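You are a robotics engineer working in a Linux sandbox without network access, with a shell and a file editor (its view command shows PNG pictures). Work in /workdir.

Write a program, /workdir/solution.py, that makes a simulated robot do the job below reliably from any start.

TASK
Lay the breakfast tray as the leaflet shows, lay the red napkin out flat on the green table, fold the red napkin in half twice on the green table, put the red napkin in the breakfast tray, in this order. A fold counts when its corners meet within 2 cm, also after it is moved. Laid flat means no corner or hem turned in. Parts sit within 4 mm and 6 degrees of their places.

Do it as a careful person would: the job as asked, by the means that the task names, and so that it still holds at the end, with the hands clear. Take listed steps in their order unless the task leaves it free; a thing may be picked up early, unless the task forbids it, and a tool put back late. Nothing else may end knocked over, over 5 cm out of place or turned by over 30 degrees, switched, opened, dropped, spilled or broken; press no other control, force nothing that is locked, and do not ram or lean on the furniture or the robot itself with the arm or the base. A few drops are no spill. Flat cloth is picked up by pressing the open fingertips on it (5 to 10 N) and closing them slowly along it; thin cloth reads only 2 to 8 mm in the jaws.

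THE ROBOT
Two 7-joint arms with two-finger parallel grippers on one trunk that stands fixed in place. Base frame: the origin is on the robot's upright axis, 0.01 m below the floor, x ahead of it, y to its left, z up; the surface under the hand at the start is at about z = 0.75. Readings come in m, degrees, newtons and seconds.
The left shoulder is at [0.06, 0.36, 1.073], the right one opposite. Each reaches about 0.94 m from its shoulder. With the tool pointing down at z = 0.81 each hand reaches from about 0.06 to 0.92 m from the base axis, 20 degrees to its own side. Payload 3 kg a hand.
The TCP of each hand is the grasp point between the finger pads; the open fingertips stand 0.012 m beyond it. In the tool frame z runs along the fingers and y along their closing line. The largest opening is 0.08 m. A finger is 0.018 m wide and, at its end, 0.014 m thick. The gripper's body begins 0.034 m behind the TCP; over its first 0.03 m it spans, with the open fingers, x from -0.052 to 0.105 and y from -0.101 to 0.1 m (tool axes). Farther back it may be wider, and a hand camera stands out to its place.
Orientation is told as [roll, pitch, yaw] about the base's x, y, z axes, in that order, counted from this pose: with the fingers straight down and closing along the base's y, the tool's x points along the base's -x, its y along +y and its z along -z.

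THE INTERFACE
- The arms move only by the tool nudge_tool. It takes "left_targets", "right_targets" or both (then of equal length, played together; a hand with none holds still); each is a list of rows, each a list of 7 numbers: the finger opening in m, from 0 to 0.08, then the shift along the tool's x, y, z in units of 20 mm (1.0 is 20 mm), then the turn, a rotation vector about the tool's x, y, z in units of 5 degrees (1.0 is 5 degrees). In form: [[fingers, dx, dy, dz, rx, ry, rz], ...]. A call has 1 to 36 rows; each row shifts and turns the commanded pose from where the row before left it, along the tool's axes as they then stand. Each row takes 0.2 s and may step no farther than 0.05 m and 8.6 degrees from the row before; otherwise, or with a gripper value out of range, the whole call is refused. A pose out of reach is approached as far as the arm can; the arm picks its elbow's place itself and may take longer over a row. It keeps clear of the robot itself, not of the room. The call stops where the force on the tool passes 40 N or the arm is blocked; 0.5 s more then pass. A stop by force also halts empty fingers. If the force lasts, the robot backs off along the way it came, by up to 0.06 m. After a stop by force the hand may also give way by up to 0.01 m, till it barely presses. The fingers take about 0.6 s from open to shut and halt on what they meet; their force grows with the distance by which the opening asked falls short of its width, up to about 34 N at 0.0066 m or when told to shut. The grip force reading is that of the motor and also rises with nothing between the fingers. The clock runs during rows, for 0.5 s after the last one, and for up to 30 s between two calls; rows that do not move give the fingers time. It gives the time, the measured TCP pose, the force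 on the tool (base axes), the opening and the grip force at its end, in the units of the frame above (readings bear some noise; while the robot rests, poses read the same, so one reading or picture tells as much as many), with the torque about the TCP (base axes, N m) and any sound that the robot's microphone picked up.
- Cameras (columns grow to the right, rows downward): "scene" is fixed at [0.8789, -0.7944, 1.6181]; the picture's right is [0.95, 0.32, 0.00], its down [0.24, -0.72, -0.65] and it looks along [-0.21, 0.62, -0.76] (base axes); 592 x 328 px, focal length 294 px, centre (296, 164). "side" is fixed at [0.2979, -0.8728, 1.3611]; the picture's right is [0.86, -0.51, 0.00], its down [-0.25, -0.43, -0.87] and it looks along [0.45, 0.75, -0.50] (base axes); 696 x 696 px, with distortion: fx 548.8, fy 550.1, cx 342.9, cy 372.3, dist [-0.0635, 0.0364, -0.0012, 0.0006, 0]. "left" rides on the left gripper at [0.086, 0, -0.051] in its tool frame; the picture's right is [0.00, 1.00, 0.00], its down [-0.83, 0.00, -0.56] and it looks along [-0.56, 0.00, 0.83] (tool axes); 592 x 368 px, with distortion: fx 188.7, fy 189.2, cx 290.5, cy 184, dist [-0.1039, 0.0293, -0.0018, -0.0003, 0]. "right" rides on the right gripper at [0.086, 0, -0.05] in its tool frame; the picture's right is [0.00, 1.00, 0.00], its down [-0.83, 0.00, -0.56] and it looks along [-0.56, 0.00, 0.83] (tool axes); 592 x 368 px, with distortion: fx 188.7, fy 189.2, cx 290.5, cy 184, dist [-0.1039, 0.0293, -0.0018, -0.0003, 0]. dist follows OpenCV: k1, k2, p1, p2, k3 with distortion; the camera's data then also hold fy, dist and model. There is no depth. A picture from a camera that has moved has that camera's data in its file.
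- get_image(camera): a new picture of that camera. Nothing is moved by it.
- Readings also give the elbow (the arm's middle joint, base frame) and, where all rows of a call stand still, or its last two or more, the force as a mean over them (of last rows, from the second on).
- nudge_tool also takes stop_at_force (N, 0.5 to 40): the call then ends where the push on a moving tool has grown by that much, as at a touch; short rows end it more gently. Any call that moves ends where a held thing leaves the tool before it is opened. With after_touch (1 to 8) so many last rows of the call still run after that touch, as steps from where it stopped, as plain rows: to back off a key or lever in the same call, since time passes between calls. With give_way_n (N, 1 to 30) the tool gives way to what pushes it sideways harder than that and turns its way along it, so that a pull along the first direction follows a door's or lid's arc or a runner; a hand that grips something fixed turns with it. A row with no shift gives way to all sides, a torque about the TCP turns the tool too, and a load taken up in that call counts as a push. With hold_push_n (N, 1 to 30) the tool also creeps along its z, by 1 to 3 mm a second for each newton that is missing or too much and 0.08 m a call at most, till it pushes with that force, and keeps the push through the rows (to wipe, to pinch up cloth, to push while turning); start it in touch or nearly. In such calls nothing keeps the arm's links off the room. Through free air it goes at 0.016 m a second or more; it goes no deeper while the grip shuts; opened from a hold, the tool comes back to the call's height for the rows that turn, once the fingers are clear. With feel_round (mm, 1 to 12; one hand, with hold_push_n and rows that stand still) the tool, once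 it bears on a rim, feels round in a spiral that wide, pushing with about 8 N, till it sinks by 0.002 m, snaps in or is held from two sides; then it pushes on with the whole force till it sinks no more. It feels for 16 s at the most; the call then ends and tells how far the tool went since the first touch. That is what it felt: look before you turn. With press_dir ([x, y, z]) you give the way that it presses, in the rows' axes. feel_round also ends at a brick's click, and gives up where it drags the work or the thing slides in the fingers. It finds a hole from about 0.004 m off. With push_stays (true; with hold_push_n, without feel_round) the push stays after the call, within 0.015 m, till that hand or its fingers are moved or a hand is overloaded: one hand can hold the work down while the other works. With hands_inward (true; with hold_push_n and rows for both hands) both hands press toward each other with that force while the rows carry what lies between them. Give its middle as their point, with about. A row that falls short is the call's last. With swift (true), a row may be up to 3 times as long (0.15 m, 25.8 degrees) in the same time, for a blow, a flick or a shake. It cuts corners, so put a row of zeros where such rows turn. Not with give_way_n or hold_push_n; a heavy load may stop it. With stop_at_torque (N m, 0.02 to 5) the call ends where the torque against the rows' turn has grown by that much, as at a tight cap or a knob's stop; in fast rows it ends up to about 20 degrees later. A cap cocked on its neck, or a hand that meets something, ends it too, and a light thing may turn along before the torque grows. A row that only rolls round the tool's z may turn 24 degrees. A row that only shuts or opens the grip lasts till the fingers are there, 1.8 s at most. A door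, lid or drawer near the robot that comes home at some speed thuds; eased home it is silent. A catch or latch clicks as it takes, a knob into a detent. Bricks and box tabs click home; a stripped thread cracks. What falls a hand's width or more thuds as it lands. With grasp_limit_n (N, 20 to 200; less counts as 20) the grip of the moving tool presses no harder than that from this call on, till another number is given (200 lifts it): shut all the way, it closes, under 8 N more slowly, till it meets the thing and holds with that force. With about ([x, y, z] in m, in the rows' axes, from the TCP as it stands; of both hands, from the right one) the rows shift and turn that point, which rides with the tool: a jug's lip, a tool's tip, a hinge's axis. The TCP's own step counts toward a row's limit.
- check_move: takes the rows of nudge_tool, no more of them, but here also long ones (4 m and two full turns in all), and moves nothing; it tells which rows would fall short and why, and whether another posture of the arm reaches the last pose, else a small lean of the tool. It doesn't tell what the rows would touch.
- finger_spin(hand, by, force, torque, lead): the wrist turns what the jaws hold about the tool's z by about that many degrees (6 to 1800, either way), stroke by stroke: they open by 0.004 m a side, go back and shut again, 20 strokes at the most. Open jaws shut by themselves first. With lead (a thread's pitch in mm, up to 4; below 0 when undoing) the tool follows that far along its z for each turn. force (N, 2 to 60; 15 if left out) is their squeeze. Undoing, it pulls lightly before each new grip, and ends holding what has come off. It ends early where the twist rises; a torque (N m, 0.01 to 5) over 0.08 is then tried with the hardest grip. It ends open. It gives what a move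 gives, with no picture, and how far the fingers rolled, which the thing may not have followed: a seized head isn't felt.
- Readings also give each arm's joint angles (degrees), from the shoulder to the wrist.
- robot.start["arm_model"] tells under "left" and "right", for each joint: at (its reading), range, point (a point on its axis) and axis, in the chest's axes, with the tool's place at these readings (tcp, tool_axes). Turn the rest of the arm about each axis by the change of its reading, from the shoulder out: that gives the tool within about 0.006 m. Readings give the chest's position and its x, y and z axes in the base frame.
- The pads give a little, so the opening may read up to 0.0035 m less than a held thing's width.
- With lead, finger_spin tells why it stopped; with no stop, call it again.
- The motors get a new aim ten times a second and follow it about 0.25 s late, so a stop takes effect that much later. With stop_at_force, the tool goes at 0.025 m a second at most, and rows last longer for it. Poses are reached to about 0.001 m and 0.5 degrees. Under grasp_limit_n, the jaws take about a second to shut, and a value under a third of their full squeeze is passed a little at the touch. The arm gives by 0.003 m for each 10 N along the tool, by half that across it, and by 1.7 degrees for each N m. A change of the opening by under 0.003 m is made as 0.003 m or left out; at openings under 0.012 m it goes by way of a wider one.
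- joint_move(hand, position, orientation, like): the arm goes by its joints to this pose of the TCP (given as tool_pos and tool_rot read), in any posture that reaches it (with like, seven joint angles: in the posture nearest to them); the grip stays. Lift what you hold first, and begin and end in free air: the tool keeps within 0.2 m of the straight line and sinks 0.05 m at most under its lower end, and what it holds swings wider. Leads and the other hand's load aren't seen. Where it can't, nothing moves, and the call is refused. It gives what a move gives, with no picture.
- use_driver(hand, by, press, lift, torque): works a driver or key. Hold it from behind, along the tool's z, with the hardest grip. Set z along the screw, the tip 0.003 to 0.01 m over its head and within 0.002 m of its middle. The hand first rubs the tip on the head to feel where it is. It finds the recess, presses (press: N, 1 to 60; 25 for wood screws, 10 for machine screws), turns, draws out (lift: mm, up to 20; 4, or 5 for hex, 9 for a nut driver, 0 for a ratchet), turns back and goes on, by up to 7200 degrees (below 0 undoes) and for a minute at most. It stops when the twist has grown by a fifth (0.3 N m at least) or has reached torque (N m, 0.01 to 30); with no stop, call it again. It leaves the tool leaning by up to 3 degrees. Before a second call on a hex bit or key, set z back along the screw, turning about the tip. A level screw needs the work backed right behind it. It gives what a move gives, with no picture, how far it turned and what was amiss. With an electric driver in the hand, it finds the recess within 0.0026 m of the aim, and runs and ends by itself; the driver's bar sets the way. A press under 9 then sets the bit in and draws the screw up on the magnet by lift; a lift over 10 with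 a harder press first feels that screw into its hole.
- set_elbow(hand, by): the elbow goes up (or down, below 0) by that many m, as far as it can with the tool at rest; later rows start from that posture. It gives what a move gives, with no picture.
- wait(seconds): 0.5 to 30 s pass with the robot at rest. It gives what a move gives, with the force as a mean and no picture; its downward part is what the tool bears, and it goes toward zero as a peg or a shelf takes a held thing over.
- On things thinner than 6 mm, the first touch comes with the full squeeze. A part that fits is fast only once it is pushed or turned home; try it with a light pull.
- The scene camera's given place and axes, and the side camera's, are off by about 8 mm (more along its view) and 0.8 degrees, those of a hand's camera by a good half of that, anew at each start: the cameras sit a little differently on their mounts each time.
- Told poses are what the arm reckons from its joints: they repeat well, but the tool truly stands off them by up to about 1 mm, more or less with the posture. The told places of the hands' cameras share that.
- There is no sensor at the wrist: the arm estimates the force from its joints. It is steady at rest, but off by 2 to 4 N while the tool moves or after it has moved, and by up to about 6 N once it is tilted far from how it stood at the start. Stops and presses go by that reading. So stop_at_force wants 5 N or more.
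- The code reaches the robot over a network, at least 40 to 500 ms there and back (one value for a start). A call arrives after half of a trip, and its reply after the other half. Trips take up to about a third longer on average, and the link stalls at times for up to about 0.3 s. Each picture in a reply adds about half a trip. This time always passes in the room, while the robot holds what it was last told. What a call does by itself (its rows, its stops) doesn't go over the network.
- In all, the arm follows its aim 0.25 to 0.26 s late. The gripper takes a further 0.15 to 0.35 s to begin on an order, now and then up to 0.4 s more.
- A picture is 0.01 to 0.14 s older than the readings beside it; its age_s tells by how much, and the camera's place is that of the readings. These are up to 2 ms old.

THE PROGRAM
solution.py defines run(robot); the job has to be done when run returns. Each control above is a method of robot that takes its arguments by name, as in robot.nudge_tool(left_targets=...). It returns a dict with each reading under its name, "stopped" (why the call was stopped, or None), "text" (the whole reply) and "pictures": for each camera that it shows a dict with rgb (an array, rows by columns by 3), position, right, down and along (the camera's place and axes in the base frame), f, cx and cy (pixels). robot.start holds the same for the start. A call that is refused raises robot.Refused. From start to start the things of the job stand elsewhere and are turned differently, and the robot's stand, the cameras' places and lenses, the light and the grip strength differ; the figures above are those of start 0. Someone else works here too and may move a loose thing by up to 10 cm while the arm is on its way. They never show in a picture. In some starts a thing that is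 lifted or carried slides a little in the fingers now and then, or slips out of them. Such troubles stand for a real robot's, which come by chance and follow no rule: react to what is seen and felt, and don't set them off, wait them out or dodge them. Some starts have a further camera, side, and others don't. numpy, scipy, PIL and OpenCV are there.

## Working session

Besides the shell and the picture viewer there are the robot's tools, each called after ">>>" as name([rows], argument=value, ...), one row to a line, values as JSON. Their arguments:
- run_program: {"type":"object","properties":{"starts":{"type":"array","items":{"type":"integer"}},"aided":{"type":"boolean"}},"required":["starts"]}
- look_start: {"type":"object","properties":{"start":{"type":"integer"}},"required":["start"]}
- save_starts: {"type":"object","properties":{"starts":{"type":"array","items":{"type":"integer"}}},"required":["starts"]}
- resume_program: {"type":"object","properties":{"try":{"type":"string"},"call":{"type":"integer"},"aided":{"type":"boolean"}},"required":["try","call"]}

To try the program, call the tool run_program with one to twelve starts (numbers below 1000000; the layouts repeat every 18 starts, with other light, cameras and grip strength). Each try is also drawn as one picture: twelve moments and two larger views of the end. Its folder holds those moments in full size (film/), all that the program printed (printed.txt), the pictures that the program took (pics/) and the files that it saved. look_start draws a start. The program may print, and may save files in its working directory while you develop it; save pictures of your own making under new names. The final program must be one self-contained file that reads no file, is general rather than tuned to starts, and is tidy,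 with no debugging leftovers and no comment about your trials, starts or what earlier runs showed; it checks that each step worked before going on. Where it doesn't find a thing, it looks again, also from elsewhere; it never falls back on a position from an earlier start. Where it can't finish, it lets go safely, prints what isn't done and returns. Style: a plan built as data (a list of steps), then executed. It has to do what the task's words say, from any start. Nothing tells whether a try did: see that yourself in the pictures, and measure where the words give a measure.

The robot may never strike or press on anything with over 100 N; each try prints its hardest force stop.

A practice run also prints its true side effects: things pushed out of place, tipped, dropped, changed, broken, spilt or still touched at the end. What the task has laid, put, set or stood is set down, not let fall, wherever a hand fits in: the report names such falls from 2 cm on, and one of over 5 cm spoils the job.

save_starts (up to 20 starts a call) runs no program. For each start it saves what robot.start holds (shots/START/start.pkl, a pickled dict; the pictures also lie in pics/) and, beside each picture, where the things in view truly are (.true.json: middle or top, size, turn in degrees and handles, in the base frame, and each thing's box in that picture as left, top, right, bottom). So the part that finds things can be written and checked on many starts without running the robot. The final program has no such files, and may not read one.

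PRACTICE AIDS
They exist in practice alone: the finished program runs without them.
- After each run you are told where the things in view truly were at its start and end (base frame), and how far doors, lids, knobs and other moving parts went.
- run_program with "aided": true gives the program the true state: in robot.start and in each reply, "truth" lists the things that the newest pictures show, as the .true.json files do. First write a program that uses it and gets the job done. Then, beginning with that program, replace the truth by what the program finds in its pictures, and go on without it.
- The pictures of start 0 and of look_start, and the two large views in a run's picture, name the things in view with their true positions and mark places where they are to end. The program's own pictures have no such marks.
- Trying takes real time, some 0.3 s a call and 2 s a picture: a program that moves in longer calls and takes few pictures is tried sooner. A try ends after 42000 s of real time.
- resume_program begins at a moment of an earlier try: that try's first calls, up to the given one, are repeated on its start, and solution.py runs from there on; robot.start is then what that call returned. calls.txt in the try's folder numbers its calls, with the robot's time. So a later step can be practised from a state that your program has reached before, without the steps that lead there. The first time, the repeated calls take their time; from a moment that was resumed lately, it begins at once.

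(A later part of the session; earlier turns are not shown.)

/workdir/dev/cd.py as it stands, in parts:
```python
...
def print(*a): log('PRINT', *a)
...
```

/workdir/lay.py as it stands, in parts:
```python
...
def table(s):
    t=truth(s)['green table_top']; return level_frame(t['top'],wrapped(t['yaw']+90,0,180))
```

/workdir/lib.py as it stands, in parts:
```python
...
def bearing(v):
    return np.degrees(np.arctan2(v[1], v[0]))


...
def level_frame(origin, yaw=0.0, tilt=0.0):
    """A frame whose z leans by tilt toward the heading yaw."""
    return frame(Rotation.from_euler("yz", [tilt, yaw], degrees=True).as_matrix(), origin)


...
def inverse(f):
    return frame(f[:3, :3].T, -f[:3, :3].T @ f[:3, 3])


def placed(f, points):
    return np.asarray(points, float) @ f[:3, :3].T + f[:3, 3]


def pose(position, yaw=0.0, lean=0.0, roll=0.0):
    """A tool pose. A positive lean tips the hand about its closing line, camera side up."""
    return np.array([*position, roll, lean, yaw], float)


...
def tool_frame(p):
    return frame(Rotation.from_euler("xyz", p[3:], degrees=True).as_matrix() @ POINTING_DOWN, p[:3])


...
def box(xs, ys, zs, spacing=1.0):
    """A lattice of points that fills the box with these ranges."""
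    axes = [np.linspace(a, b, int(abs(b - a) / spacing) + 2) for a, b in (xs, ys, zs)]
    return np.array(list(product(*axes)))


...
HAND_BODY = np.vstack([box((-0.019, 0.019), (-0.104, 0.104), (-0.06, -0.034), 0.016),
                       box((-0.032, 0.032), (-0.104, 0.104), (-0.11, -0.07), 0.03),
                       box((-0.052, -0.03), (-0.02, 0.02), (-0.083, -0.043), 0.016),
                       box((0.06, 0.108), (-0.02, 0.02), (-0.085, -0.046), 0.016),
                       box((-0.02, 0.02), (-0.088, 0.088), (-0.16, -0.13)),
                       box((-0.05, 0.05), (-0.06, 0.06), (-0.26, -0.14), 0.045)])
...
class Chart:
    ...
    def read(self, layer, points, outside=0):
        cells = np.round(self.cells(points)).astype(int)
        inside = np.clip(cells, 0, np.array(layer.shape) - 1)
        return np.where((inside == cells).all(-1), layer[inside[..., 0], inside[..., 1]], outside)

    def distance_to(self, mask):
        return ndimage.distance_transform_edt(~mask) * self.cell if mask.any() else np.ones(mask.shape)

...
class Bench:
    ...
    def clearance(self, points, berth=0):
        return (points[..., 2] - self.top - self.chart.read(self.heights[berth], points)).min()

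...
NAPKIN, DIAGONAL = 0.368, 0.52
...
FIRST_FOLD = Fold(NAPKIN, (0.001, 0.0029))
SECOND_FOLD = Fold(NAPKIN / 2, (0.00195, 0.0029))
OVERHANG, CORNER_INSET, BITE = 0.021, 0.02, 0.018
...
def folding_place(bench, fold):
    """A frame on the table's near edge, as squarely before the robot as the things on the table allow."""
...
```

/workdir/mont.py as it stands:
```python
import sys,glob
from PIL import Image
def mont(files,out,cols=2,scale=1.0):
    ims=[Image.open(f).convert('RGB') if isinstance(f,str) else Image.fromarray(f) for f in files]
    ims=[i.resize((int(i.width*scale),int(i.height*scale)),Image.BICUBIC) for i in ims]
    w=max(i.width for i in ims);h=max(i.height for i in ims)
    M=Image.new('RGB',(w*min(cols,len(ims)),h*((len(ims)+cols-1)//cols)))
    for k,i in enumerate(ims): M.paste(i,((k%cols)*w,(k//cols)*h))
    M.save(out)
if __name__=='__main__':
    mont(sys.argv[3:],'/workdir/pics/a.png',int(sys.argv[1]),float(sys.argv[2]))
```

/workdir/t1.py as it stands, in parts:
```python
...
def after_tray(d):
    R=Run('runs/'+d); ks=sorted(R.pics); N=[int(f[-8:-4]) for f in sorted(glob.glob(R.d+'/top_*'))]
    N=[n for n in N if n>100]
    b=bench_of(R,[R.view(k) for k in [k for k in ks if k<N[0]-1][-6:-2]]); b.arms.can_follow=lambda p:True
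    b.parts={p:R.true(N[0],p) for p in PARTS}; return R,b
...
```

```bash
cd /workdir && cat src/90_napkin.py src/93_tray.py src/95_plan.py
```

```text
# ---------------------------------------------------------------- spreading the napkin

NARROW_GAP, WIDE_GAP = 0.048, 0.066
ALMOST_OPEN = 0.85
BY_A_HEM = Drape(0.36, 0.37, 0.39, 0.04, [face_to_face(0.33, -90), side_by_side(-0.165), side_by_side(0.165)])
BY_A_DIAGONAL = Drape(0.29, 0.48, 0.32, 0.05, [])
BY_A_CORNER = Drape(0.46, 0.2, 0.47, 0.03, [])
SHAKING_HEIGHT = 0.42


def hem_likeness(first, second):
    """How much two corners of the outline look like the ends of one hem, from 0 to 1."""
    ends = [a.squareness * (1 + 2 * np.exp(-(angle_between(a.sides, b.point - a.point).min() / 18) ** 2))
            for a, b in ((first, second), (second, first))]
    return (sum(ends) + 4 * np.exp(-((norm(first.point - second.point) - NAPKIN) / 0.13) ** 2)) / 10


def count_near(point, others):
    return sum(norm(p[:2] - point[:2]) < 0.09 for p in others)


def has_room(bench, hand, pinch):
    """Whether the hand gets to this pinch on the table or in the tray's bed, clear of other things."""
    tips = placed(tool_frame(pinch.pose), finger_points(pinch.gap))
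    return (bench.room(hand, pinch.pose) > 0 and bench.within_edges(tips).min() > 0.002
            and bench.clearance(tips) > -TRAY_FLOOR - 0.004
            and norm(bench.arms.outward(hand, pinch.pose)) > LOW_RANGE[0] - 0.03)


def corner_pinches(bench, sheet, hand, corner, toward, turn):
    """The pinches of a corner after which the hand can turn that much, each with its cost, the best first.

    Narrow jaws take the top layer alone. They open wider where they close aslant to the weave or have missed.
    """
    side = min(corner.sides, key=lambda direction: angle_between(direction, toward))
    options = []
    for askew in range(0, 360, 15):
        gap = min(NARROW_GAP + 0.006 * (count_near(corner.point, bench.tried) + (20 < askew % 90 < 70)), WIDE_GAP)
        yaw = wrapped(bearing(side) + 90 + askew, MIDDLE_YAW[hand])
        site = sheet.pinch_site(corner.point, yaw, gap) if abs(yaw + turn - MIDDLE_YAW[hand]) < 115 else None
        if site is None:
            continue
        still = np.sign((site - corner.point) @ heading(yaw + 90))
        pinch = Pinch(bench.reaching(hand, at_height(site, bench.top + FINGERTIP), yaw), gap, still)
        costs = [0.04 * (askew % 180 > 0 and corner.squareness > SQUARE_ENOUGH / 2), abs(wrapped(askew, 0, 180)) / 2000,
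                 norm(site - corner.point), 2 * max(EASY_RANGE[0] - norm(bench.arms.outward(hand, site)), 0),
                 abs(yaw + turn) / 20000, abs(pinch.pose[4]) / 600, 0.02 * bench.times_tried(pinch.pose)]
        if has_room(bench, hand, pinch):
            options.append((sum(costs), pinch))
    return sorted(options, key=lambda option: option[0])


def promise(bench, pair):
    """How well a lift by these two corners should go, given what has been tried."""
    return hem_likeness(*pair) - 0.06 * sum(count_near(corner.point, bench.tried + bench.last_held) for corner in pair)


def lanes_for_hems(bench):
    """The best lanes for laying the napkin by a hem, away from the robot and toward it."""
    facings = bearing(bench.table[:, 0]) + np.arange(-30, 21, 10)
    return [find_lanes(bench, side_by_side(0), BY_A_HEM, facings + way)[0][1] for way in (0, 180)]


def slide_on_table(bench, sheet, motion):
    """Press on the napkin with both hands and take it through this level motion; tells whether they could."""
    turn = bearing(motion[:, 0])
    for askew in (0, -15, 15, -30, 30, -45, 45):
        presses = {}
        for hand, side in SIDE.items():
            outward = side * heading(90 - turn / 2 + askew)
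            for distance in np.arange(0.06, 0.15, 0.01):
                press = Pinch(pose(sheet.middle + distance * outward + FINGERTIP * UP, bearing(-outward)), 0.02, 0)
                if (sheet.chart.read(sheet.depth, press.pose[:3]) > 0.028 and has_room(bench, hand, press)
                        and has_room(bench, hand, press._replace(pose=carried(press.pose, motion)))):
                    presses[hand] = press
        if len(presses) < 2:
            continue
        hands = Lift(bench, presses, 0)
        start = hands.place
        goal = np.r_[placed(motion, start[:3]), turn]
        if hands.fits(start, goal):
            hands.get_ready(ELBOW_OUT)
            if hands.can_pass(start, goal):
                motions = [level_frame(place[:3], place[3]) @ level_frame(-start[:3])
                           for place in np.linspace(start, goal, 8)[1:]]
                hands.press_and_slide(dict.fromkeys(HANDS, motions))
                bench.napkin, bench.facing = placed(motion, sheet.middle), bench.facing + turn
                for poses in bench.tried, bench.last_held:
                    poses[:] = [carried(p, motion) for p in poses]
                return True
    return False


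def turn_on_table(bench, sheet, turn):
    """Turn the napkin, on the way to where it has most room; tells whether the hands could."""
    shift = np.mean(lanes_for_hems(bench), axis=0)[:2] - sheet.middle[:2]
    goal = sheet.middle + np.r_[np.clip(shift, -0.06, 0.06), 0]
    return any(slide_on_table(bench, sheet, level_frame(goal, share * turn) @ level_frame(-sheet.middle))
               for share in (1, 0.7))


def bring_hem_round(bench, sheet):
    """Turn the napkin till its most promising hem can be lifted; gives its outline.

    The far hem is laid with the longest run, so a near one goes there, too, once it has been laid in vain.
    """
    def turn_for(pair):
        across = np.cross(pair[0].point - pair[1].point, UP)
        turn = -bearing(across * np.sign(across @ (pair[0].point - sheet.middle)))
        in_vain = sheet.openness > ALMOST_OPEN and all(count_near(corner.point, bench.last_held) for corner in pair)
        return np.clip(turn, -80, 80) if 50 < abs(turn) <= (180 if in_vain else 130) else 0

    for _ in range(2):
        best = max(combinations(sheet.corners, 2), default=None,
                   key=lambda pair: promise(bench, pair) - 0.04 * bool(turn_for(pair)))
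        if not (best and hem_likeness(*best) > 0.55 and turn_for(best) and turn_on_table(bench, sheet, turn_for(best))):
            break
        sheet = look_at_napkin(bench)
    return sheet


def lifts_by_two_corners(bench, sheet, turn_over):
    """Lifts by two corners of the outline that lie about side by side, the most promising first.

    The held hem leads, unless the napkin is to be turned over. A mere bundle is not laid close to the near edge.
    """
    pairs = [(a, b) for a, b in product(sheet.corners, repeat=2)
             if norm(a.point - b.point) > 0.2 and abs(bearing(a.point - b.point) - 90) < 60]
    away, toward = lanes_for_hems(bench)
    for left, right in sorted(pairs, key=lambda pair: -promise(bench, pair))[:8]:
        ahead = bearing(left.point - right.point) - 90
        behind_hem = (sheet.middle - left.point) @ heading(ahead)
        taut = hem_likeness(left, right) > 0.6 and abs(norm(left.point - right.point) - NAPKIN) < 0.018
        is_near = behind_hem > (0.02 if bench.within_edges(toward[:3]) > 0.12 else 0.08)
        lane = toward if is_near != turn_over else away
        turn = wrapped(lane[3], 0, 180) - ahead
        options = product(corner_pinches(bench, sheet, "left", left, right.point - left.point, turn)[:12],
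                          corner_pinches(bench, sheet, "right", right, left.point - right.point, turn)[:12])
        lifts = (Lift(bench, {"left": a, "right": b}, lane[3] - turn)
                 for (_, a), (_, b) in sorted(options, key=lambda pair: pair[0][0] + pair[1][0]))
        for lift in islice((lift for lift in lifts if lift.span() > LEAST_SPAN and lift.fits(lift.place)), 2):
            length = NAPKIN + FINGERTIP - abs((lift.place[:3] - left.point) @ heading(ahead))
            drape = BY_A_HEM._replace(length=length, run=length)
            if lift.fits(*way_up(lift, lane), *descent(lane, drape)):
                yield lift, lane, drape, taut


def way_up(lift, lane):
    return behind(lift.place, 0, 0.3), behind(lane, 0.17, SHAKING_HEIGHT)


def hang_by_two_corners(bench, lift, lane, drape, taut):
    """Lift the napkin, shake it out unless it hangs taut, and lay it down with a long run if there is room for one."""
    lift.take()
    times = {hand: count_near(pinch.pose, bench.last_held) + 1 + (bench.arms.opening(hand) > ONE_LAYER_READS)
             for hand, pinch in lift.pinches.items()}
    lift.lead(*way_up(lift, lane), speed=0.2)
    span = lift.span()
    if not taut:
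        lift.shake(-0.08 * UP)
        lift.check()
        lift.stretch()
        lift.shake(-0.09 * bench.table[:3, 0])
    hanging = BY_A_DIAGONAL if lift.span() + 2 * drape.length > 2.9 * NAPKIN else drape
    for way in ways_to_lay(bench, lift.stance(), hanging, [lane[3]]):
        if lift.can_pass(*descent(*way)):
            lane, drape = way
            break
    else:
        lift.set_apart(span)
    lift.lay(behind(lane, SPLAY, drape.height), drape._replace(run=drape.run - SPLAY), 0.15)
    lift.let_go_of_hem()
    lift.rise()
    bench.tried, bench.last_held = [], [bench.arms.aim[hand] for hand in HANDS for _ in range(times[hand])]


def hang_by_one_corner(bench, sheet):
    """Lift the napkin by one point and lay it across the table at full length: its far tip is then a corner."""
    options = []
    for hand in HANDS:
        stance = {hand: pose([0, 0, 0], MIDDLE_YAW[hand])}
        tightness, lane = find_lanes(bench, stance, BY_A_CORNER, (-105, -90, -75, 75, 90, 105))[0]
        options += [(cost - 0.02 * corner.squareness + 0.05 * tightness, hand, pinch, lane) for corner in sheet.corners
                    for cost, pinch in corner_pinches(bench, sheet, hand, corner, sheet.middle - corner.point, 0)]
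    if not options:
        raise Setback("no hand can take the napkin where it lies")
    _, hand, pinch, lane = min(options, key=lambda option: option[0])
    lift = Lift(bench, {hand: pinch}, lane[3] + pinch.pose[5] - MIDDLE_YAW[hand])
    lift.get_ready(ELBOW_UP)
    lift.take()
    lift.lead(behind(lift.place, 0, 0.3), behind(lane, 0.25, 0.53), speed=0.2)
    lift.shake(-0.1 * UP)
    lift.check()
    lift.lay(lane, BY_A_CORNER, 0.17)
    lift.push_over()
    bench.tried, bench.last_held, bench.outcomes = [], [], []


def uncover(bench, part):
    """Lift the napkin off the part and lay it back toward its own middle."""
    sheet, hidden = Sheet(bench, bench.views), at_height(bench.parts[part][:3, 3], bench.top)
    away = unit(sheet.middle - hidden)
    beside = [Corner(hidden + distance * away, [away], 0) for distance in (0.08, 0.1, 0.12)]
    bench.note_heights()
    options = [(cost + norm(spot.point - hidden), hand, pinch) for spot, hand in product(beside, HANDS)
               for cost, pinch in corner_pinches(bench, sheet, hand, spot, away, 0)]
    if options:
        _, hand, pinch = min(options, key=lambda option: option[0])
        lift = Lift(bench, {hand: pinch._replace(still=0)}, bearing(away))
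        lift.get_ready(ELBOW_UP)
        lift.take()
        lift.lead(behind(lift.place, 0, 0.12), behind(lift.place, -0.08, 0.12), behind(lift.place, -0.12, 0.05),
                  speed=0.06)
        lift.push_over()


def shake_out(bench, sheet):
    """Lift the napkin by two corners, or by one where that isn't possible or has not opened it for long.

    If it has often come out almost flat, it is turned over: a corner that curls under then curls up.
    """
    bench.outcomes.append(sheet.openness > ALMOST_OPEN)
    if len(bench.outcomes) < 10 or any(bench.outcomes[-10:]):
        sheet = bring_hem_round(bench, sheet)
        turn_over = bench.outcomes[-1] and sum(bench.outcomes) % 6 == 5
        for lift, lane, drape, taut in islice(lifts_by_two_corners(bench, sheet, turn_over), 5):
            lift.get_ready(ELBOW_UP)
            if lift.can_pass(*way_up(lift, lane), *descent(lane, drape)):
                return hang_by_two_corners(bench, lift, lane, drape, taut)
    hang_by_one_corner(bench, sheet)


def pressing(bench, hand, point, inward, stroke):
    """Shut fingertips on the cloth, as near to the point as they can stand and then go outward by the stroke."""
    for inset, yaw in product(np.arange(0, 0.11, 0.015), (90, 45, 0)):
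        site = at_height(point + inset * inward, bench.top + FINGERTIP)
        end = Pinch(bench.reaching(hand, site, bearing(bench.table[:, 0]) - SIDE[hand] * yaw), 0.0, 0)
        start = end._replace(pose=carried(end.pose, level_frame(stroke * inward)))
        if has_room(bench, hand, end) and has_room(bench, hand, start):
            return start
    return None


def pull_taut(bench, ends, slack):
    """Hold one end down and stroke this much slack out toward the other, which has more room; tells if it could."""
    off_things = bench.chart.distance_to(bench.fixed > 0)
    fixed, loose = sorted(ends, key=lambda end: min(bench.within_edges(end), bench.chart.read(off_things, end),
                                                    end[0] - EASY_RANGE[0] + 0.05))
    way = unit(loose - fixed)
    holder, stroker = HANDS if way[1] < 0 else HANDS[::-1]
    presses = {holder: pressing(bench, holder, fixed + 0.03 * way, way, 0),
               stroker: pressing(bench, stroker, loose - max(0.015, 0.03 - slack) * way, -way, slack)}
    if any(press is None for press in presses.values()):
        return False
    hands = Lift(bench, presses, 0)
    hands.get_ready(ELBOW_OUT)
    if not hands.can_pass(hands.place):
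        return False
    hands.press_and_slide({holder: [np.eye(4)], stroker: [level_frame(slack * way)]})
    return True


def smooth_out(bench):
    """Pull an almost open napkin along its shorter diagonal till it lies flat and square; gives its outline."""
    pulled = np.zeros(2)
    for pulls_left in range(4, -1, -1):
        sheet = look_at_napkin(bench)
        corners, _, tips, stray, bluntness = sheet.quadrangle(0)
        ends = corners if stray < 0.012 else tips
        diagonals = norm(ends[:2] - ends[2:])
        shorter = diagonals.argmin()
        slack = (diagonals.max() if is_flat(sheet) else DIAGONAL + 0.008) - diagonals[shorter]
        helps = (sheet.openness > ALMOST_OPEN and bluntness.max() < 0.02 and 0.007 < slack < 0.06
                 and abs(diagonals[shorter] - pulled[shorter]) > 0.003)
        if not (helps and pulls_left and pull_taut(bench, ends[shorter::2], slack)):
            break
        pulled[shorter] = diagonals[shorter]
    return sheet


def spread_napkin(bench):
    """Hang the napkin from its corners, lay it down and smooth it, till it lies flat."""
    bench.map_table(bench.look_around(STANDPOINTS[0]))
    for _ in range(8):
        sheet = smooth_out(bench)
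        leeway = np.interp(sum(bench.outcomes), (4, 10), (0, 0.004))
        if is_flat(sheet, leeway):
            bench.tried, bench.outcomes, bench.facing = [], [], bearing(bench.table[:, 0])
            return
        shake_out(bench, sheet)
    raise Setback("the napkin does not lie flat")


# ---------------------------------------------------------------- putting the napkin in the tray

PACKET_REACH = 0.13
TIP_LENGTH = 0.021


def packet_frame(bench, sheet):
    """The twice folded napkin's frame: under its middle, x toward the tip in which the creases meet."""
    return napkin_frame(bench, sheet, NAPKIN / 2, NAPKIN / 2, 0.04)[0] @ level_frame([0, 0, 0], -45)


def look_down(bench, where):
    """Look straight down on this frame with the right hand's camera."""
    yaw = bearing(bench.tray[:, 0]) + 45
    bench.arms.gap["right"] = OPEN
    bench.send("right", pose(at_height(where[:3, 3], bench.top + 0.2) + 0.055 * heading(yaw), yaw, 20))
    return [bench.arms.look("right")]


def slide_packet(bench, packet, *goals):
    """Press on the middle of the folded napkin, which holds its layers together, and slide it through these frames."""
    def comfort(hand):
        stretches = [norm(bench.arms.outward(hand, where[:3, 3])) for where in (packet, *goals)]
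        return min(min(stretches) - EASY_RANGE[0], EASY_RANGE[1] - max(stretches), 0.05) - 0.03 * SIDE[hand]

    hand, turn = max(HANDS, key=comfort), bearing((goals[-1] @ inverse(packet))[:, 0])
    press = Lift(bench, {hand: Pinch(pose(packet[:3, 3] + UP * FINGERTIP, MIDDLE_YAW[hand] - turn / 2), OPEN)}, 0)
    press.get_ready(ELBOW_OUT)
    press.press_and_slide({hand: [goal @ inverse(packet) for goal in goals]})
    bench.napkin, bench.facing = goals[-1][:3, 3], bench.facing + turn


def comb_corners(bench):
    """Slide the folded napkin's loose corners out over the table's edge and back, so that none stays tucked under."""
    def room_on_way(spot):
        return bench.chart.read(off_things, np.linspace(packet[:3, 3], spot[:3, 3], 5)[1:]).min()

    packet = packet_frame(bench, look_at_napkin(bench))
    off_things = bench.chart.distance_to(bench.fixed > 0)
    spot = max((bench.table @ level_frame([PACKET_REACH + 0.02 - bench.table_half[0], along, 0])
                for along in np.arange(-0.3, 0.3, 0.02)), key=room_on_way)
    slide_packet(bench, packet, spot, spot @ level_frame([-0.02 - PACKET_REACH / 2, 0, 0]), spot)


def draw_over_rim(bench, sheet, entered):
    """Take the folded napkin's tip, where all layers hang together, from both sides and draw it low into the tray."""
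    way = bearing(entered[:, 0])
    edge = placed(inverse(entered), sheet.edge)
    along = edge[:, 0].max() - TIP_LENGTH
    across = edge[edge[:, 0] > along - 0.01, 1]
    site = at_height(placed(entered, [along, (across.min() + across.max()) / 2, 0]), bench.top + FINGERTIP)
    lift = Lift(bench, {"right": Pinch(pose(site, way + 180), OPEN)}, way)
    lift.get_ready(ELBOW_OUT)
    lift.take(Lift.nip)
    end = np.r_[placed(entered, [PACKET_REACH - TIP_LENGTH - 0.005, 0, 0])[:2], TRAY_FLOOR + 0.022, way, 0]
    left = norm((end - lift.place)[:2])
    lift.lead(behind(lift.place, 0, 0.04), behind(end, 0.8 * left, 0.065), behind(end, 0.45 * left, 0.065),
              behind(end, 0.15 * left, 0.045), end, speed=0.05)
    lift.check()
    bench.arms.jaws({"right": OPEN}, 4)
    lift.rise()


def by_the_bed(bench, inward=0.0, aside=0.0, turn=0.0):
    """A frame near the middle of the tray's bed; its x points the way that the napkin comes in."""
    return bench.tray @ level_frame([TRAY_BED[0], 0, 0], -90) @ level_frame([inward, aside, 0], turn)


def put_napkin_in_tray(bench):
    """Slide the folded napkin up to the tray, draw it in tip first and turn it square, so that no layer hangs free."""
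    packet = packet_frame(bench, look_at_napkin(bench))
    bench.follow_tray(look_down(bench, by_the_bed(bench)))
    progress = (inverse(by_the_bed(bench)) @ packet)[0, 3]
    if progress < -TRAY_HALF[1] - NAPKIN / 4:
        waiting = by_the_bed(bench, -TRAY_HALF[1] - 0.04 - PACKET_REACH, -0.01)
        slide_packet(bench, packet, waiting)
        packet = waiting
    if progress < -0.04:
        draw_over_rim(bench, Sheet(bench, look_down(bench, packet)), by_the_bed(bench, -0.01, -0.01))
    for _ in range(3):
        sheet = Sheet(bench, look_down(bench, by_the_bed(bench)), TRAY_FLOOR)
        bench.follow_tray(sheet.views)
        packet = packet_frame(bench, sheet)
        if abs(placed(inverse(by_the_bed(bench)), sheet.edge)[:, :2]).max() < TRAY_HALF[1]:
            return judge_fold(bench, sheet, SECOND_FOLD)
        goal = by_the_bed(bench, turn=45)
        turn = bearing((goal @ inverse(packet))[:, 0])
        slide_packet(bench, packet, packet @ level_frame([0, 0, 0], 0.7 * turn), goal)
    raise Undone("the napkin does not lie within the tray")


# ---------------------------------------------------------------- the plan

# After a setback, the work goes on so many steps back.
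Step = namedtuple("Step", "name action arguments attempts back", defaults=[0])

PLAN = [
    Step("find the table and the tray", Bench.get_bearings, (), 3),
    Step("stand the juice glass in the tray", lay_part, (GLASS, 0), 10),
    Step("stand the egg cup in the tray", lay_part, (CUP, 1), 10),
    Step("stand the honey jar in the tray", lay_part, (JAR, 2), 10),
    Step("stand the salt shaker in the tray", lay_part, (SHAKER, 3), 10),
    Step("set the egg in its cup", lay_part, (EGG, CUP), 10),
    Step("chart the cleared table", Bench.survey, (STANDPOINTS[0],), 3),
    Step("lay the napkin out flat", spread_napkin, (), 100),
    Step("fold the napkin in half", fold_napkin, (FIRST_FOLD,), 30),
    Step("check the first fold", check_fold, (FIRST_FOLD,), 30),
    Step("fold the napkin in half again", fold_napkin, (SECOND_FOLD,), 40),
    Step("check the second fold", check_fold, (SECOND_FOLD,), 30),
    Step("comb the napkin's corners out", comb_corners, (), 30),
    Step("check the folded napkin", check_fold, (SECOND_FOLD,), 30),
    Step("put the napkin in the tray", put_napkin_in_tray, (), 20),
]
PATIENCE = 14000


def free_hands(bench):
    """Set down whatever the hands still hold, open them and raise them clear."""
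    arms = bench.arms
    if bench.table is None:
        return
    arms.rest(1.0)
    holding = [hand for hand in HANDS if arms.gap[hand] == 0 and arms.opening(hand) > 0.001]
    if holding and bench.napkin is not None:
        middle = np.mean([arms.aim[hand][:3] for hand in holding], axis=0)
        if middle[2] > bench.top + OVER_THINGS:
            arms.follow({hand: [arms.aim[hand] + np.r_[(bench.napkin - middle)[:2], 0, 0, 0, 0]] for hand in holding}, 0.1)
    if holding:
        arms.follow({hand: [at_height(arms.aim[hand], min(arms.aim[hand][2], bench.top + 0.04))] for hand in holding},
                    0.025, stop_at_force=8)
    shut = [hand for hand in HANDS if arms.gap[hand] == 0]
    if shut:
        arms.jaws({hand: min(arms.opening(hand) + 0.025, OPEN) for hand in shut}, 3)
    arms.follow({hand: [bench.aloft(hand, arms.aim[hand], OVER_THINGS)] for hand in HANDS}, 0.1)


def run(robot):
    bench = Bench(robot)
    attempts, current = [0] * len(PLAN), 0
    while current < len(PLAN) and attempts[current] < PLAN[current].attempts and bench.arms.state["time_s"] < PATIENCE:
        step = PLAN[current]
        attempts[current] += 1
        try:
            step.action(bench, *step.arguments)
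            current += 1
        except (Setback, robot.Refused) as trouble:
            print(f"{step.name}: {trouble}")
            free_hands(bench)
            if isinstance(trouble, Blocked) and bench.heights is not None:
                bench.untangle()
            current -= step.back
            if isinstance(trouble, Undone):
                current = [step.action for step in PLAN].index(spread_napkin)
    if bench.table is not None:
        bench.arms.follow({hand: bench.route(hand, bench.parked(hand), OVER_THINGS) for hand in HANDS}, 0.24)
    for step in PLAN[current:]:
        print("not done:", step.name)
```

```bash
cd /workdir && cat src/40_world.py; cat t1.py | head -60; cat dev/r6.py dev/e20.py dev/ft.py
```

```text
# ---------------------------------------------------------------- finding things

class Chart:
    """A level grid of cells with, for each colour, the number of views that show it there."""

    def __init__(self, views, where, half, cell):
        self.frame, self.half, self.cell = where, np.asarray(half, float), cell
        cells = np.indices(np.round(2 * self.half / cell).astype(int) + 1)
        self.points = self.point(np.moveaxis(cells, 0, -1))
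        colours = [view.colours(self.points) for view in views]
        self.count = {name: np.sum([c[name] for c in colours], axis=0, dtype=np.int16) for name in colours[0]}
        self.bare = self.count["green"] > 0
        self.covered = ~self.bare & (self.count["seen"] > 0)
        nearest = np.argmin([np.where(c["seen"], norm(self.points - view.eye), np.inf)
                             for c, view in zip(colours, views)], axis=0)
        self.closest = {name: np.choose(nearest, [c[name] for c in colours]) for name in colours[0]}
        self.rgb = np.choose(nearest[..., None], [sample(view.rgb, view.project(self.points)) for view in views])
        self.cloth = self.covered & (2 * self.count["red"] > self.count["seen"])

    def point(self, cells):
        flat = np.asarray(cells, float) * self.cell - self.half
        return placed(self.frame, np.concatenate([flat, np.zeros_like(flat[..., :1])], -1))

    def cells(self, points):
        return (placed(inverse(self.frame), points)[..., :2] + self.half) / self.cell

    def read(self, layer, points, outside=0):
        cells = np.round(self.cells(points)).astype(int)
        inside = np.clip(cells, 0, np.array(layer.shape) - 1)
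        return np.where((inside == cells).all(-1), layer[inside[..., 0], inside[..., 1]], outside)

    def distance_to(self, mask):
        return ndimage.distance_transform_edt(~mask) * self.cell if mask.any() else np.ones(mask.shape)

    def depth_in(self, mask):
        """How far each cell lies inside the mask; below zero, outside."""
        return self.distance_to(~mask) - self.distance_to(mask)

    def opened(self, mask, radius):
        """The mask without whatever is narrower than twice the radius."""
        return mask & (self.distance_to(self.distance_to(~mask) > radius) <= radius + self.cell)

    def rectangle(self, mask):
        """The smallest rectangle round the mask: its frame, x along the short side, and half sizes."""
        corners = self.point(cv2.boxPoints(cv2.minAreaRect(np.argwhere(mask).astype(np.float32))))
        short, long = sorted(np.diff(corners[:3], axis=0), key=norm)
        return level_frame(corners.mean(axis=0), wrapped(bearing(short), 0, 180)), norm([short, long]) / 2


def patches(mask):
    """The connected patches of a mask, the largest first."""
    labels, _ = ndimage.label(mask)
    sizes = np.bincount(labels.ravel())[1:]
    return [labels == k + 1 for k in np.argsort(-sizes)[:24]]


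def square_of_shifts(reach, step):
    ticks = np.arange(-reach, reach + step / 2, step)
    return np.array(list(product(ticks, ticks, [0.0])))


def best_shift(views, shape, where, shifts):
    scores = support(views, shape, where, shifts)
    return scores.max(), shifted(where, np.r_[shifts[scores.argmax()], 0, 0, 0])


MOUNT_SPREAD = [0.006] * 3 + [0.5] * 3


def pad_term(view, error):
    return view, pad_outline, lambda x: inverse(view.mount.told @ shifted(np.eye(4), error(x)))


def calibrate_on_pads(views):
    """Find how far a hand's camera sits off its told place from where it shows the open fingers."""
    mount, outline = views[0].mount, pad_outline(None)
    errors = box(*[(-0.016, 0.016)] * 3, 0.0013)
    back = inverse(mount.told)
    pixels, out = views[0].trace(placed(back, outline.points) - errors[:, None], outline.tangents @ back[:3, :3].T)
    light = np.log(np.max([view.rgb.mean(axis=2) for view in views], axis=0) + 10)
    contrast = np.minimum(sample(light, pixels + 2.5 * out) - sample(light, pixels - 2.5 * out), 0.5)
    rough = np.r_[errors[contrast.mean(axis=1).argmax()], 0, 0, 0]
    mount.error = rough + fit([pad_term(view, lambda x: rough + x) for view in views], MOUNT_SPREAD, (4, 2))
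    for view in views:
        view.settle()


def calibrate_on_tray(views, tray):
    """Refine both cameras' mounts and the tray's frame together; gives the latter."""
    mounts = list({id(view.mount): view.mount for view in views}.values())
    terms = []
    for view in views:
        def error(x, mount=view.mount):
            return mount.error + x[6:].reshape(-1, 6)[mounts.index(mount)]

        def to_camera(x, view=view, error=error):
            return inverse(view.told @ shifted(np.eye(4), error(x))) @ shifted(tray, x)

        terms += [pad_term(view, error), (view, tray_outline, to_camera)]
    found = fit(terms, [0.01, 0.01, 0.01, 0, 0, 2] + MOUNT_SPREAD * len(mounts), (5, 2.5))
    for mount, change in zip(mounts, found[6:].reshape(-1, 6)):
        mount.error = mount.error + change
    for view in views:
        view.settle()
    return shifted(tray, found)


def find_table(views, height):
    """The green table's frame and half sizes."""
    chart = Chart(views, level_frame([0.7, 0, height]), (0.7, 1.0), 0.005)
    green = patches(chart.opened(2 * chart.count["green"] > chart.count["seen"], 0.012))
    if not green or green[0].sum() * chart.cell ** 2 < 0.1:
        raise Setback("the green table is not in view")
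    return chart.rectangle(green[0])


def find_tray(views, chart):
    """The tray's frame: on the table under its middle, x toward the wells."""
    found = patches(chart.opened(chart.covered & ~chart.cloth, 0.03))
    if not found:
        raise Setback("the tray is not in view")
    crosswise, _ = chart.rectangle(max(found, key=lambda patch: (chart.count["wood"][patch] > 0).sum()))
    shifts = np.vstack([square_of_shifts(0.018, 0.003) + UP * z for z in np.arange(-0.03, 0.031, 0.01)])
    _, tray = max((best_shift(views, tray_border, crosswise @ level_frame([0, 0, 0], 90 + turn), shifts)
                   for turn in (-2, 0, 2)), key=lambda result: result[0])
    tray = refined(views, tray_border, tray, [0.02, 0.02, 0.02, 0, 0, 3], (6, 3))
    tray = max((tray, tray @ level_frame([0, 0, 0], 180)), key=lambda f: support(views, well_rims, f)[0])
    if support(views, tray_border, tray)[0] < 0.3:
        raise Setback("the tray is not in view")
    return tray


def on_surface(part, point, direction=None):
    """The frame of a part that stands on this point or, given its top's direction, lies there."""
    if direction is None:
        return level_frame(point + UP * part.height / 2)
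    return level_frame(point + UP * part.lying[1], direction, part.lying[0])


def likeness(views, part, where):
    """How well edges and colour agree with the part being in this frame, from 0 to 1."""
    colours = [view.colours(placed(where, 0.7 * part.skin)) for view in views]
    seen = sum((c["seen"] & ~c["red"]).sum() for c in colours)
    share = sum(c[part.colour].sum() for c in colours) / max(seen, 0.3 * len(part.skin))
    return support(views, part.outline, where)[0] * min(1.0, 0.3 + 2 * share)


def is_propped(views, egg):
    """Whether there is a rest, and not the bare table, round the foot of an upright egg."""
    colours = [view.colours(placed(egg, circle(0.025, 0.014 - EGG_IN_REST, 24)[0])) for view in views]
    return np.mean([c["green"] for c in colours]) < 0.15


def best_lie(views, part, spots, fallen=False):
    """The likeliest frame of the part with its middle over one of the spots, and its likeness."""
    middle = spots.mean(axis=0)
    lies = [level_frame(middle + UP * EGG_IN_REST) if part is EGG else on_surface(part, middle)]
    if part is EGG or fallen:
        lies += [on_surface(part, middle, direction) for direction in range(0, 360, 20)]
    tried = [best_shift(views, part.outline, lie, spots - middle) for lie in lies]
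    results = []
    for _, where in tried[:1] + sorted(tried[1:], key=lambda result: -result[0])[:2]:
        where = refined(views, part.outline, where, [0.004, 0.004, 0, 0, 0, 20], (3, 2, 2))
        if part is not EGG or where[2, 2] < 0.5 or is_propped(views, where):
            results.append((likeness(views, part, where) * (1 if part is EGG or where[2, 2] > 0.5 else 0.8), where))
    return max(results, key=lambda result: result[0])


def find_parts(views, places, parts, least, fallen):
    """The frames of those of the parts that show at these places, each a set of points of the ground."""
    guesses = [(*best_lie(views, part, spots, fallen), part) for part, spots in product(parts, places)]
    frames = {}
    for score, where, part in sorted(guesses, key=lambda guess: -guess[0]):
        if score > least and part not in frames and all(norm(f[:2, 3] - where[:2, 3]) > 0.032
                                                        for f in frames.values()):
            frames[part] = where
    return frames


from rv import *
import time,sys
np.set_printoptions(precision=2,suppress=True)
def after_tray(d):
    R=Run('runs/'+d); ks=sorted(R.pics); N=[int(f[-8:-4]) for f in sorted(glob.glob(R.d+'/top_*'))]
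    N=[n for n in N if n>100]
    b=bench_of(R,[R.view(k) for k in [k for k in ks if k<N[0]-1][-6:-2]]); b.arms.can_follow=lambda p:True
    b.parts={p:R.true(N[0],p) for p in PARTS}; return R,b
class Fake:
    def __init__(s,f,l,w):
        c=placed(f,[[l/2,w/2,0],[-l/2,w/2,0],[-l/2,-w/2,0],[l/2,-w/2,0]]); s.c=c; s.edge=np.vstack([np.linspace(a,b,50) for a,b in zip(c,np.roll(c,-1,0))]); s.f=f
    def quadrangle(s,facing):
        k=int(round(wrapped(facing-bearing(s.f[:,0]))/90)); c=np.roll(s.c,-k,0); return Quadrangle(c,norm(np.roll(c,-1,0)-c),c,0,np.zeros(4))
Lift.get_ready=lambda *a:None; Lift.press_and_slide=lambda l,m:None
if __name__=='__main__':
  for d in sys.argv[1:]:
    R,b=after_tray(d); t0=time.time(); yaw=bearing(b.table[:,0]); T=lambda l:f'{(placed(inverse(b.table),l[1][:3])[:2]*100).round().astype(int)}@{l[1][3]-yaw:.0f} {l[0]:.1f}'
    st={hand: pose([0, 0.14 * SIDE[hand], 0]) for hand in HANDS}; out=[]
    for w in (180,0):
        l=find_lanes(b,st,BY_A_HEM,yaw+w+np.arange(-30,21,10))[0]; lane=l[1]; out.append(T(l))
    F=Fake(level_frame(at_height(behind(lane,.165,0)[:3],b.top),lane[3]),NAPKIN,NAPKIN)
    o=list(islice(lifts_to_fold(b,F,FIRST_FOLD),3)); out.append(''.join('ny'[pull_taut(b,F.c[k::2],.02)] for k in (0,1)))
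    if o:
        lift,lane,dr=o[0]; out.append(f'| F1 r{dr.run:.2f} t{lane[4]:.0f}'+T(find_lanes(b,lift.stance(),dr,[lane[3]])[0])); b.creases=np.r_[lane[3],0]; ns=[]
        for turn,dx,dy in ((0,0,0),(8,0,0),(-8,0,0),(0,.02,0),(0,-.02,0),(0,0,.02),(0,0,-.02)):
            o=list(islice(lifts_to_fold(b,Fake(level_frame(at_height(behind(lane,.078,0)[:3]+[dx,dy,0],b.top),lane[3]+turn),NAPKIN/2,NAPKIN),SECOND_FOLD),1)); ns.append(len(o))
            if o and len(ns)==1: out.append(f'| F2 t{o[0][1][4]:.0f}'+T(find_lanes(b,o[0][0].stance(),o[0][2],[o[0][1][3]])[0]))
        out.append(''.join(map(str,ns)))
    print(d[9:],b.table[:2,3],round(yaw),*out,f'{time.time()-t0:.0f}s',flush=True)
import resource
_judge6 = judge_fold
def judge_fold(b, sheet, fold):
    try: _judge6(b, sheet, fold)
    except Undone:
        if not (len(sheet.views) == 1 or sorted(rel())[1 if fold.width == NAPKIN else 5] <= 20): raise
_put = put_napkin_in_tray
def put_napkin_in_tray(b):
    _put(b); log('T9 CYCLE', rel(), inframe(b.tray)); log('RSS', resource.getrusage(0).ru_maxrss // 1000); raise Undone('again')
trace('slide_packet', lambda r, b, p, *g: ('T6', inframe(g[-1]), rel()))
trace('draw_over_rim', lambda r, b, s, g: ('T7', inframe(g), rel()))
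trace('pull_taut', lambda r, b, e, l: (r, round(1e3 * l), rel()))
trace('turn_on_table', lambda r, b, s, t: ('TWIST', r, round(t)))
trace('hang_by_one_corner', before=lambda b, s: '')
trace('spread_napkin', lambda r, b: ('FLAT', nap(b)))
trace('hang_by_two_corners', before=lambda b, l, lane, d, taut: 'HANG2 %s %d' % ('calm' if taut else 'slack', round(lane[3])))
LIMIT = 2600
time_limit(LIMIT); retrace()
_fh = free_hands
def free_hands(b):
    _fh(b)
    if Spy.me.t > LIMIT + 50 or os.path.exists('/workdir/dev/STOP'): raise TimeUp
run = spied(run)
def _restore(b):
    D = pickle.load(open('/workdir/runs/034_start7/data.pkl', 'rb'))
    for h in HANDS: b.arms.mount[h].error = D['mount'][h][1]
    b.table, b.table_half, b.tray = D['table'], D['half'], D['tray']
    for part, place in [s.arguments for s in ALL[1:6]]: b.parts[part] = seat(b, part, place); b.laid.add(part)
    b.map_table(b.look_around(STANDPOINTS[0])); b.facing = bearing(b.table[:, 0])
ALL = PLAN[:]
def spread_napkin(b): raise TimeUp
PLAN[:] = [Step('restore', _restore, (), 1)] + PLAN[8:] + [Step('end', spread_napkin, (), 1)]
CUR = [FIRST_FOLD]
EFS = {}
def EF(b):
    k = (id(b.chart), CUR[0].width)
    if k not in EFS: EFS[k] = folding_place(b, CUR[0])
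    return EFS[k]
def mm(f, p): return (placed(inverse(f), p)[..., :2] * 1e3).round().astype(int).tolist()
trace('slide_on_table', lambda r, b, s, m: ('T0', r, round(bearing(m[:, 0])), inframe(EF(b)), rel()))
trace('bring_to_edge', lambda r, b, f: ('T1', mm(EF(b), r), inframe(EF(b)), rel(), EF(b)[:3, 3].round(3).tolist()), lambda b, f: CUR.__setitem__(0, f))
def bites(b):
    out = []
    for h in HANDS:
        o = placed(inverse(tool_frame(b.arms.measured(h))), own()); x, y, z = o[norm(o).argmin()] * 1e3; out.append([round(x), round(y * SIDE[h]), round(12 - z)])
    return out
PICS = [(4,)]
def pair(b, off=0):
    for c in HANDS: zoom(b, c, np.s_[190:315, int(215 - off * SIDE[c]):int(365 - off * SIDE[c])])
_glide = Arms.glide
def _glide2(a, paths, g):
    _glide(a, paths, g); b = BENCH[-1]; _glide2.k += 1
    if _glide2.k in PICS[0] or g == 0:
        pair(b, g * 1e3); log('T2', _glide2.k, 'r%d' % a.aim['left'][3], inframe(EF(b)), gaps(b), (bites(b), joints(b)) if g == 0 else '')
Arms.glide = _glide2
FL = {}
def _planned(r, *a): FL.update(r); _glide2.k = 0; return 'T1 lean', [round(f.lean) for f in r.values()]
trace('plan_flips', _planned)
_jaws = Arms.jaws
def _jaws2(a, g, *x, **k):
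    b = BENCH[-1]
    if g.get('left') == .016: pair(b); log('T3', inframe(EF(b)), gaps(b), mm(EF(b), [f.far for f in FL.values()]), bites(b), joints(b))
    _jaws(a, g, *x, **k)
Arms.jaws = _jaws2
def _folded(r, b, f): pair(b, 60); return 'T4', inframe(EF(b)), rel()
trace('fold_napkin', _folded)
_judge = judge_fold
def judge_fold(b, sheet, fold):
    ok = False
    try: _judge(b, sheet, fold); ok = True
    finally:
        q = sheet.quadrangle(b.facing + 90); log('T5 CHECK', 1 + (fold.width < NAPKIN), ok, (q.sides * 1e3).round().astype(int), round(q.stray * 1e3), (q.bluntness * 1e3).round().astype(int), mm(EF(b), q.corners), rel())
_swing = Arms.swing
def _swing2(a, h, p, j):
    n = Spy.me.n; _swing(a, h, p, j)
    if n == Spy.me.n: log('  ! swing refused', h, j)
Arms.swing = _swing2
```

```bash
cd /workdir && cat build.sh && cat rv.py && cat > t31.py <<'EOF'
from t1 import *
R,b=after_tray('034_start7')
print(b.table[:3,3],bearing(b.table[:,0]),b.table_half)
off_things = b.chart.distance_to(b.fixed > 0)
for fold in (FIRST_FOLD,SECOND_FOLD):
  for along in np.arange(-.1,.3,.02):
    edge=b.table @ level_frame([-b.table_half[0], along, 0])
    cloth = placed(edge, box((0.02, NAPKIN + 0.04), (-fold.width / 2, fold.width / 2), (0, 0), 0.02))
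    hands = [edge @ tool_frame(pose([ahead, side * (fold.width / 2 - CORNER_INSET), 0.024], -90 * side)) for ahead, side in product((0.25, 0.31, 0.37), (1, -1))]
    print(round(along,2), round(placed(edge,[.1,0,0])[1],3), round(b.chart.read(off_things, cloth).min(),3), np.round([b.clearance(placed(t,HAND_BODY),2) for t in hands],3))
  print(placed(inverse(b.table),folding_place(b,fold)[:3,3]))
EOF
python t31.py
```

```text
#!/bin/sh
# build.sh [extra dev files]: concatenates src/*.py (+ dev files) into solution.py
cd /workdir && cat src/*.py "$@" > solution.py && cat src/*.py dev/debug.py > lib.py && python3 -m py_compile solution.py
"""load a run's pictures as Views: R=Run(folder); R.view(n) with n the spy's call number"""
import pickle,glob,os,numpy as np,cv2
from PIL import Image
import lib
from lib import *
from mont import mont
lib.log=lambda *a:None
class Run:
    def __init__(s,d):
        s.d=d; s.D=D=pickle.load(open(d+'/data.pkl','rb'))
        files=sorted([f for f in glob.glob(d+'/pics/*.png') if not os.path.basename(f).startswith('000_')],key=lambda f:int(os.path.basename(f).split('_')[0]))
        ks=sorted(D['pics']); files=files[-len(ks):]
        s.file=dict(zip(ks,files)); s.pics=D['pics']
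        s.mount={}
        for h,(t,e) in D['mount'].items(): s.mount[h]=Mount(t); s.mount[h].error=e
        s.table,s.half,s.tray=D['table'],D['half'],D['tray']
    def view(s,n):
        p=dict(s.pics[n]); c=p['cam']; assert c in s.file[n],(c,s.file[n])
        p['rgb']=np.array(Image.open(s.file[n]).convert('RGB'))
        return View(p,s.mount.get(c),float(np.clip(p['read'].get(c+'_finger_gap',.08),0,.08)))
    def truth(s,n): return s.pics[n]['truth']
    def true(s,n,part):
        t=s.truth(n).get(TRUE[part]); return None if t is None else level_frame(t['centre'],t['yaw']-90,t['tilt'])
def draw(v,items,centre=None,half=60,S=5):
    im=v.rgb.astype(np.uint8)
    if centre is None: x0=y0=0; 
    else:
        c=v.project(np.array(centre)); x0=int(np.clip(c[0]-half,0,im.shape[1]-2*half)); y0=int(np.clip(c[1]-half,0,im.shape[0]-2*half)); im=im[y0:y0+2*half,x0:x0+2*half]
    im=cv2.resize(im,None,fx=S,fy=S,interpolation=cv2.INTER_CUBIC)
    for it in items:
        if len(it)==3: shape,where,col=it; P=placed(where,shape(placed(inverse(where),v.eye)).points)
        else: P,col=it
        for p in v.project(np.array(P,float)): cv2.circle(im,(int((p[0]-x0+.5)*S),int((p[1]-y0+.5)*S)),2,col,-1)
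    return im
class FakeArms(Arms):
    def __init__(s):
        s.shoulder={'left':np.array([.06,.36,1.073]),'right':np.array([.06,-.36,1.073])}
def bench_of(R,views):
    b=Bench.__new__(Bench); b.arms=FakeArms(); b.table,b.table_half,b.tray=R.table,R.half,R.tray; b.parts={}; b.tried=[]; b.laid=set(); b.creases=np.zeros(2); b.last_held=[]; b.outcomes=[]; b.map_table(views); return b
def chart_pic(b):
    c=b.chart; im=np.zeros(c.bare.shape+(3,),np.uint8); im[c.bare]=(60,140,60); im[c.closest["foreign"]]+=np.uint8(70); im[c.cloth]=(200,40,40); im[b.on_tray]=(150,100,50); im[b.tall]=(60,60,255)
    return im[::-1,::-1].copy()
[ 0.66 -0.13  0.75] 2.174745292440548 [0.35 0.49]
-0.1 -0.241 0.0 [ 0.06  0.04  0.06  0.04  0.06 -0.04]
-0.08 -0.221 0.0 [ 0.06  0.04  0.06  0.04  0.06 -0.05]
-0.06 -0.201 0.0 [ 0.06  0.04  0.06  0.04  0.06 -0.06]
-0.04 -0.181 0.0 [ 0.06  0.04  0.06  0.04  0.06 -0.06]
-0.02 -0.161 0.0 [ 0.06  0.04  0.06  0.04  0.06 -0.07]
0.0 -0.141 0.012 [ 0.06  0.04  0.06  0.04  0.06 -0.07]
0.02 -0.121 0.028 [ 0.06  0.05  0.06  0.05  0.06 -0.07]
0.04 -0.101 0.028 [ 0.06  0.05  0.06  0.05  0.06 -0.07]
0.06 -0.081 0.028 [ 0.06  0.05  0.06  0.05  0.06 -0.07]
0.08 -0.061 0.028 [ 0.06  0.05  0.06  0.05  0.06 -0.08]
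0.1 -0.041 0.027 [ 0.06  0.06  0.06  0.06  0.06 -0.1 ]
0.12 -0.021 0.027 [ 0.06  0.06  0.06  0.06  0.06 -0.11]
0.14 -0.001 0.03 [ 0.06  0.06  0.06  0.06  0.06 -0.11]
0.16 0.019 0.039 [ 0.06  0.06  0.06  0.06  0.06 -0.11]
0.18 0.039 0.021 [ 0.06  0.06  0.06  0.06  0.06 -0.08]
0.2 0.059 0.003 [0.06 0.06 0.06 0.06 0.06 0.06]
0.22 0.079 0.0 [0.06 0.06 0.06 0.06 0.06 0.06]
0.24 0.099 0.0 [0.06 0.06 0.06 0.06 0.06 0.06]
0.26 0.119 0.0 [0.06 0.06 0.06 0.06 0.06 0.06]
0.28 0.139 0.0 [0.06 0.06 0.06 0.06 0.06 0.06]
[-0.35  0.2   0.  ]
-0.1 -0.241 0.003 [ 0.06  0.04  0.06  0.04 -0.12 -0.07]
-0.08 -0.221 0.024 [ 0.06  0.05  0.06  0.05 -0.11 -0.07]
-0.06 -0.201 0.027 [ 0.06  0.05  0.06  0.05 -0.09 -0.07]
-0.04 -0.181 0.027 [ 0.06  0.05  0.06  0.05 -0.03 -0.07]
-0.02 -0.161 0.027 [ 0.06  0.05  0.06  0.05  0.06 -0.07]
0.0 -0.141 0.027 [ 0.06  0.05  0.06  0.05  0.06 -0.1 ]
0.02 -0.121 0.027 [ 0.06  0.06  0.06  0.06  0.06 -0.12]
0.04 -0.101 0.027 [ 0.06  0.06  0.06  0.06  0.06 -0.11]
0.06 -0.081 0.036 [ 0.06  0.06  0.06  0.06  0.06 -0.11]
0.08 -0.061 0.042 [ 0.06  0.06  0.06  0.06  0.06 -0.1 ]
0.1 -0.041 0.05 [ 0.06  0.06  0.06  0.06  0.06 -0.04]
0.12 -0.021 0.064 [0.06 0.06 0.06 0.06 0.06 0.06]
0.14 -0.001 0.078 [0.06 0.06 0.06 0.06 0.06 0.06]
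0.16 0.019 0.097 [0.06 0.06 0.06 0.06 0.06 0.06]
0.18 0.039 0.114 [0.06 0.06 0.06 0.06 0.06 0.06]
0.2 0.059 0.093 [0.06 0.06 0.06 0.06 0.06 0.06]
0.22 0.079 0.075 [0.06 0.06 0.06 0.06 0.06 0.06]
0.24 0.099 0.054 [0.06 0.06 0.06 0.06 0.06 0.06]
0.26 0.119 0.033 [0.06 0.06 0.06 0.06 0.06 0.06]
0.28 0.139 0.015 [0.06 0.06 0.06 0.06 0.06 0.06]
[-0.35  0.14  0.  ]
```

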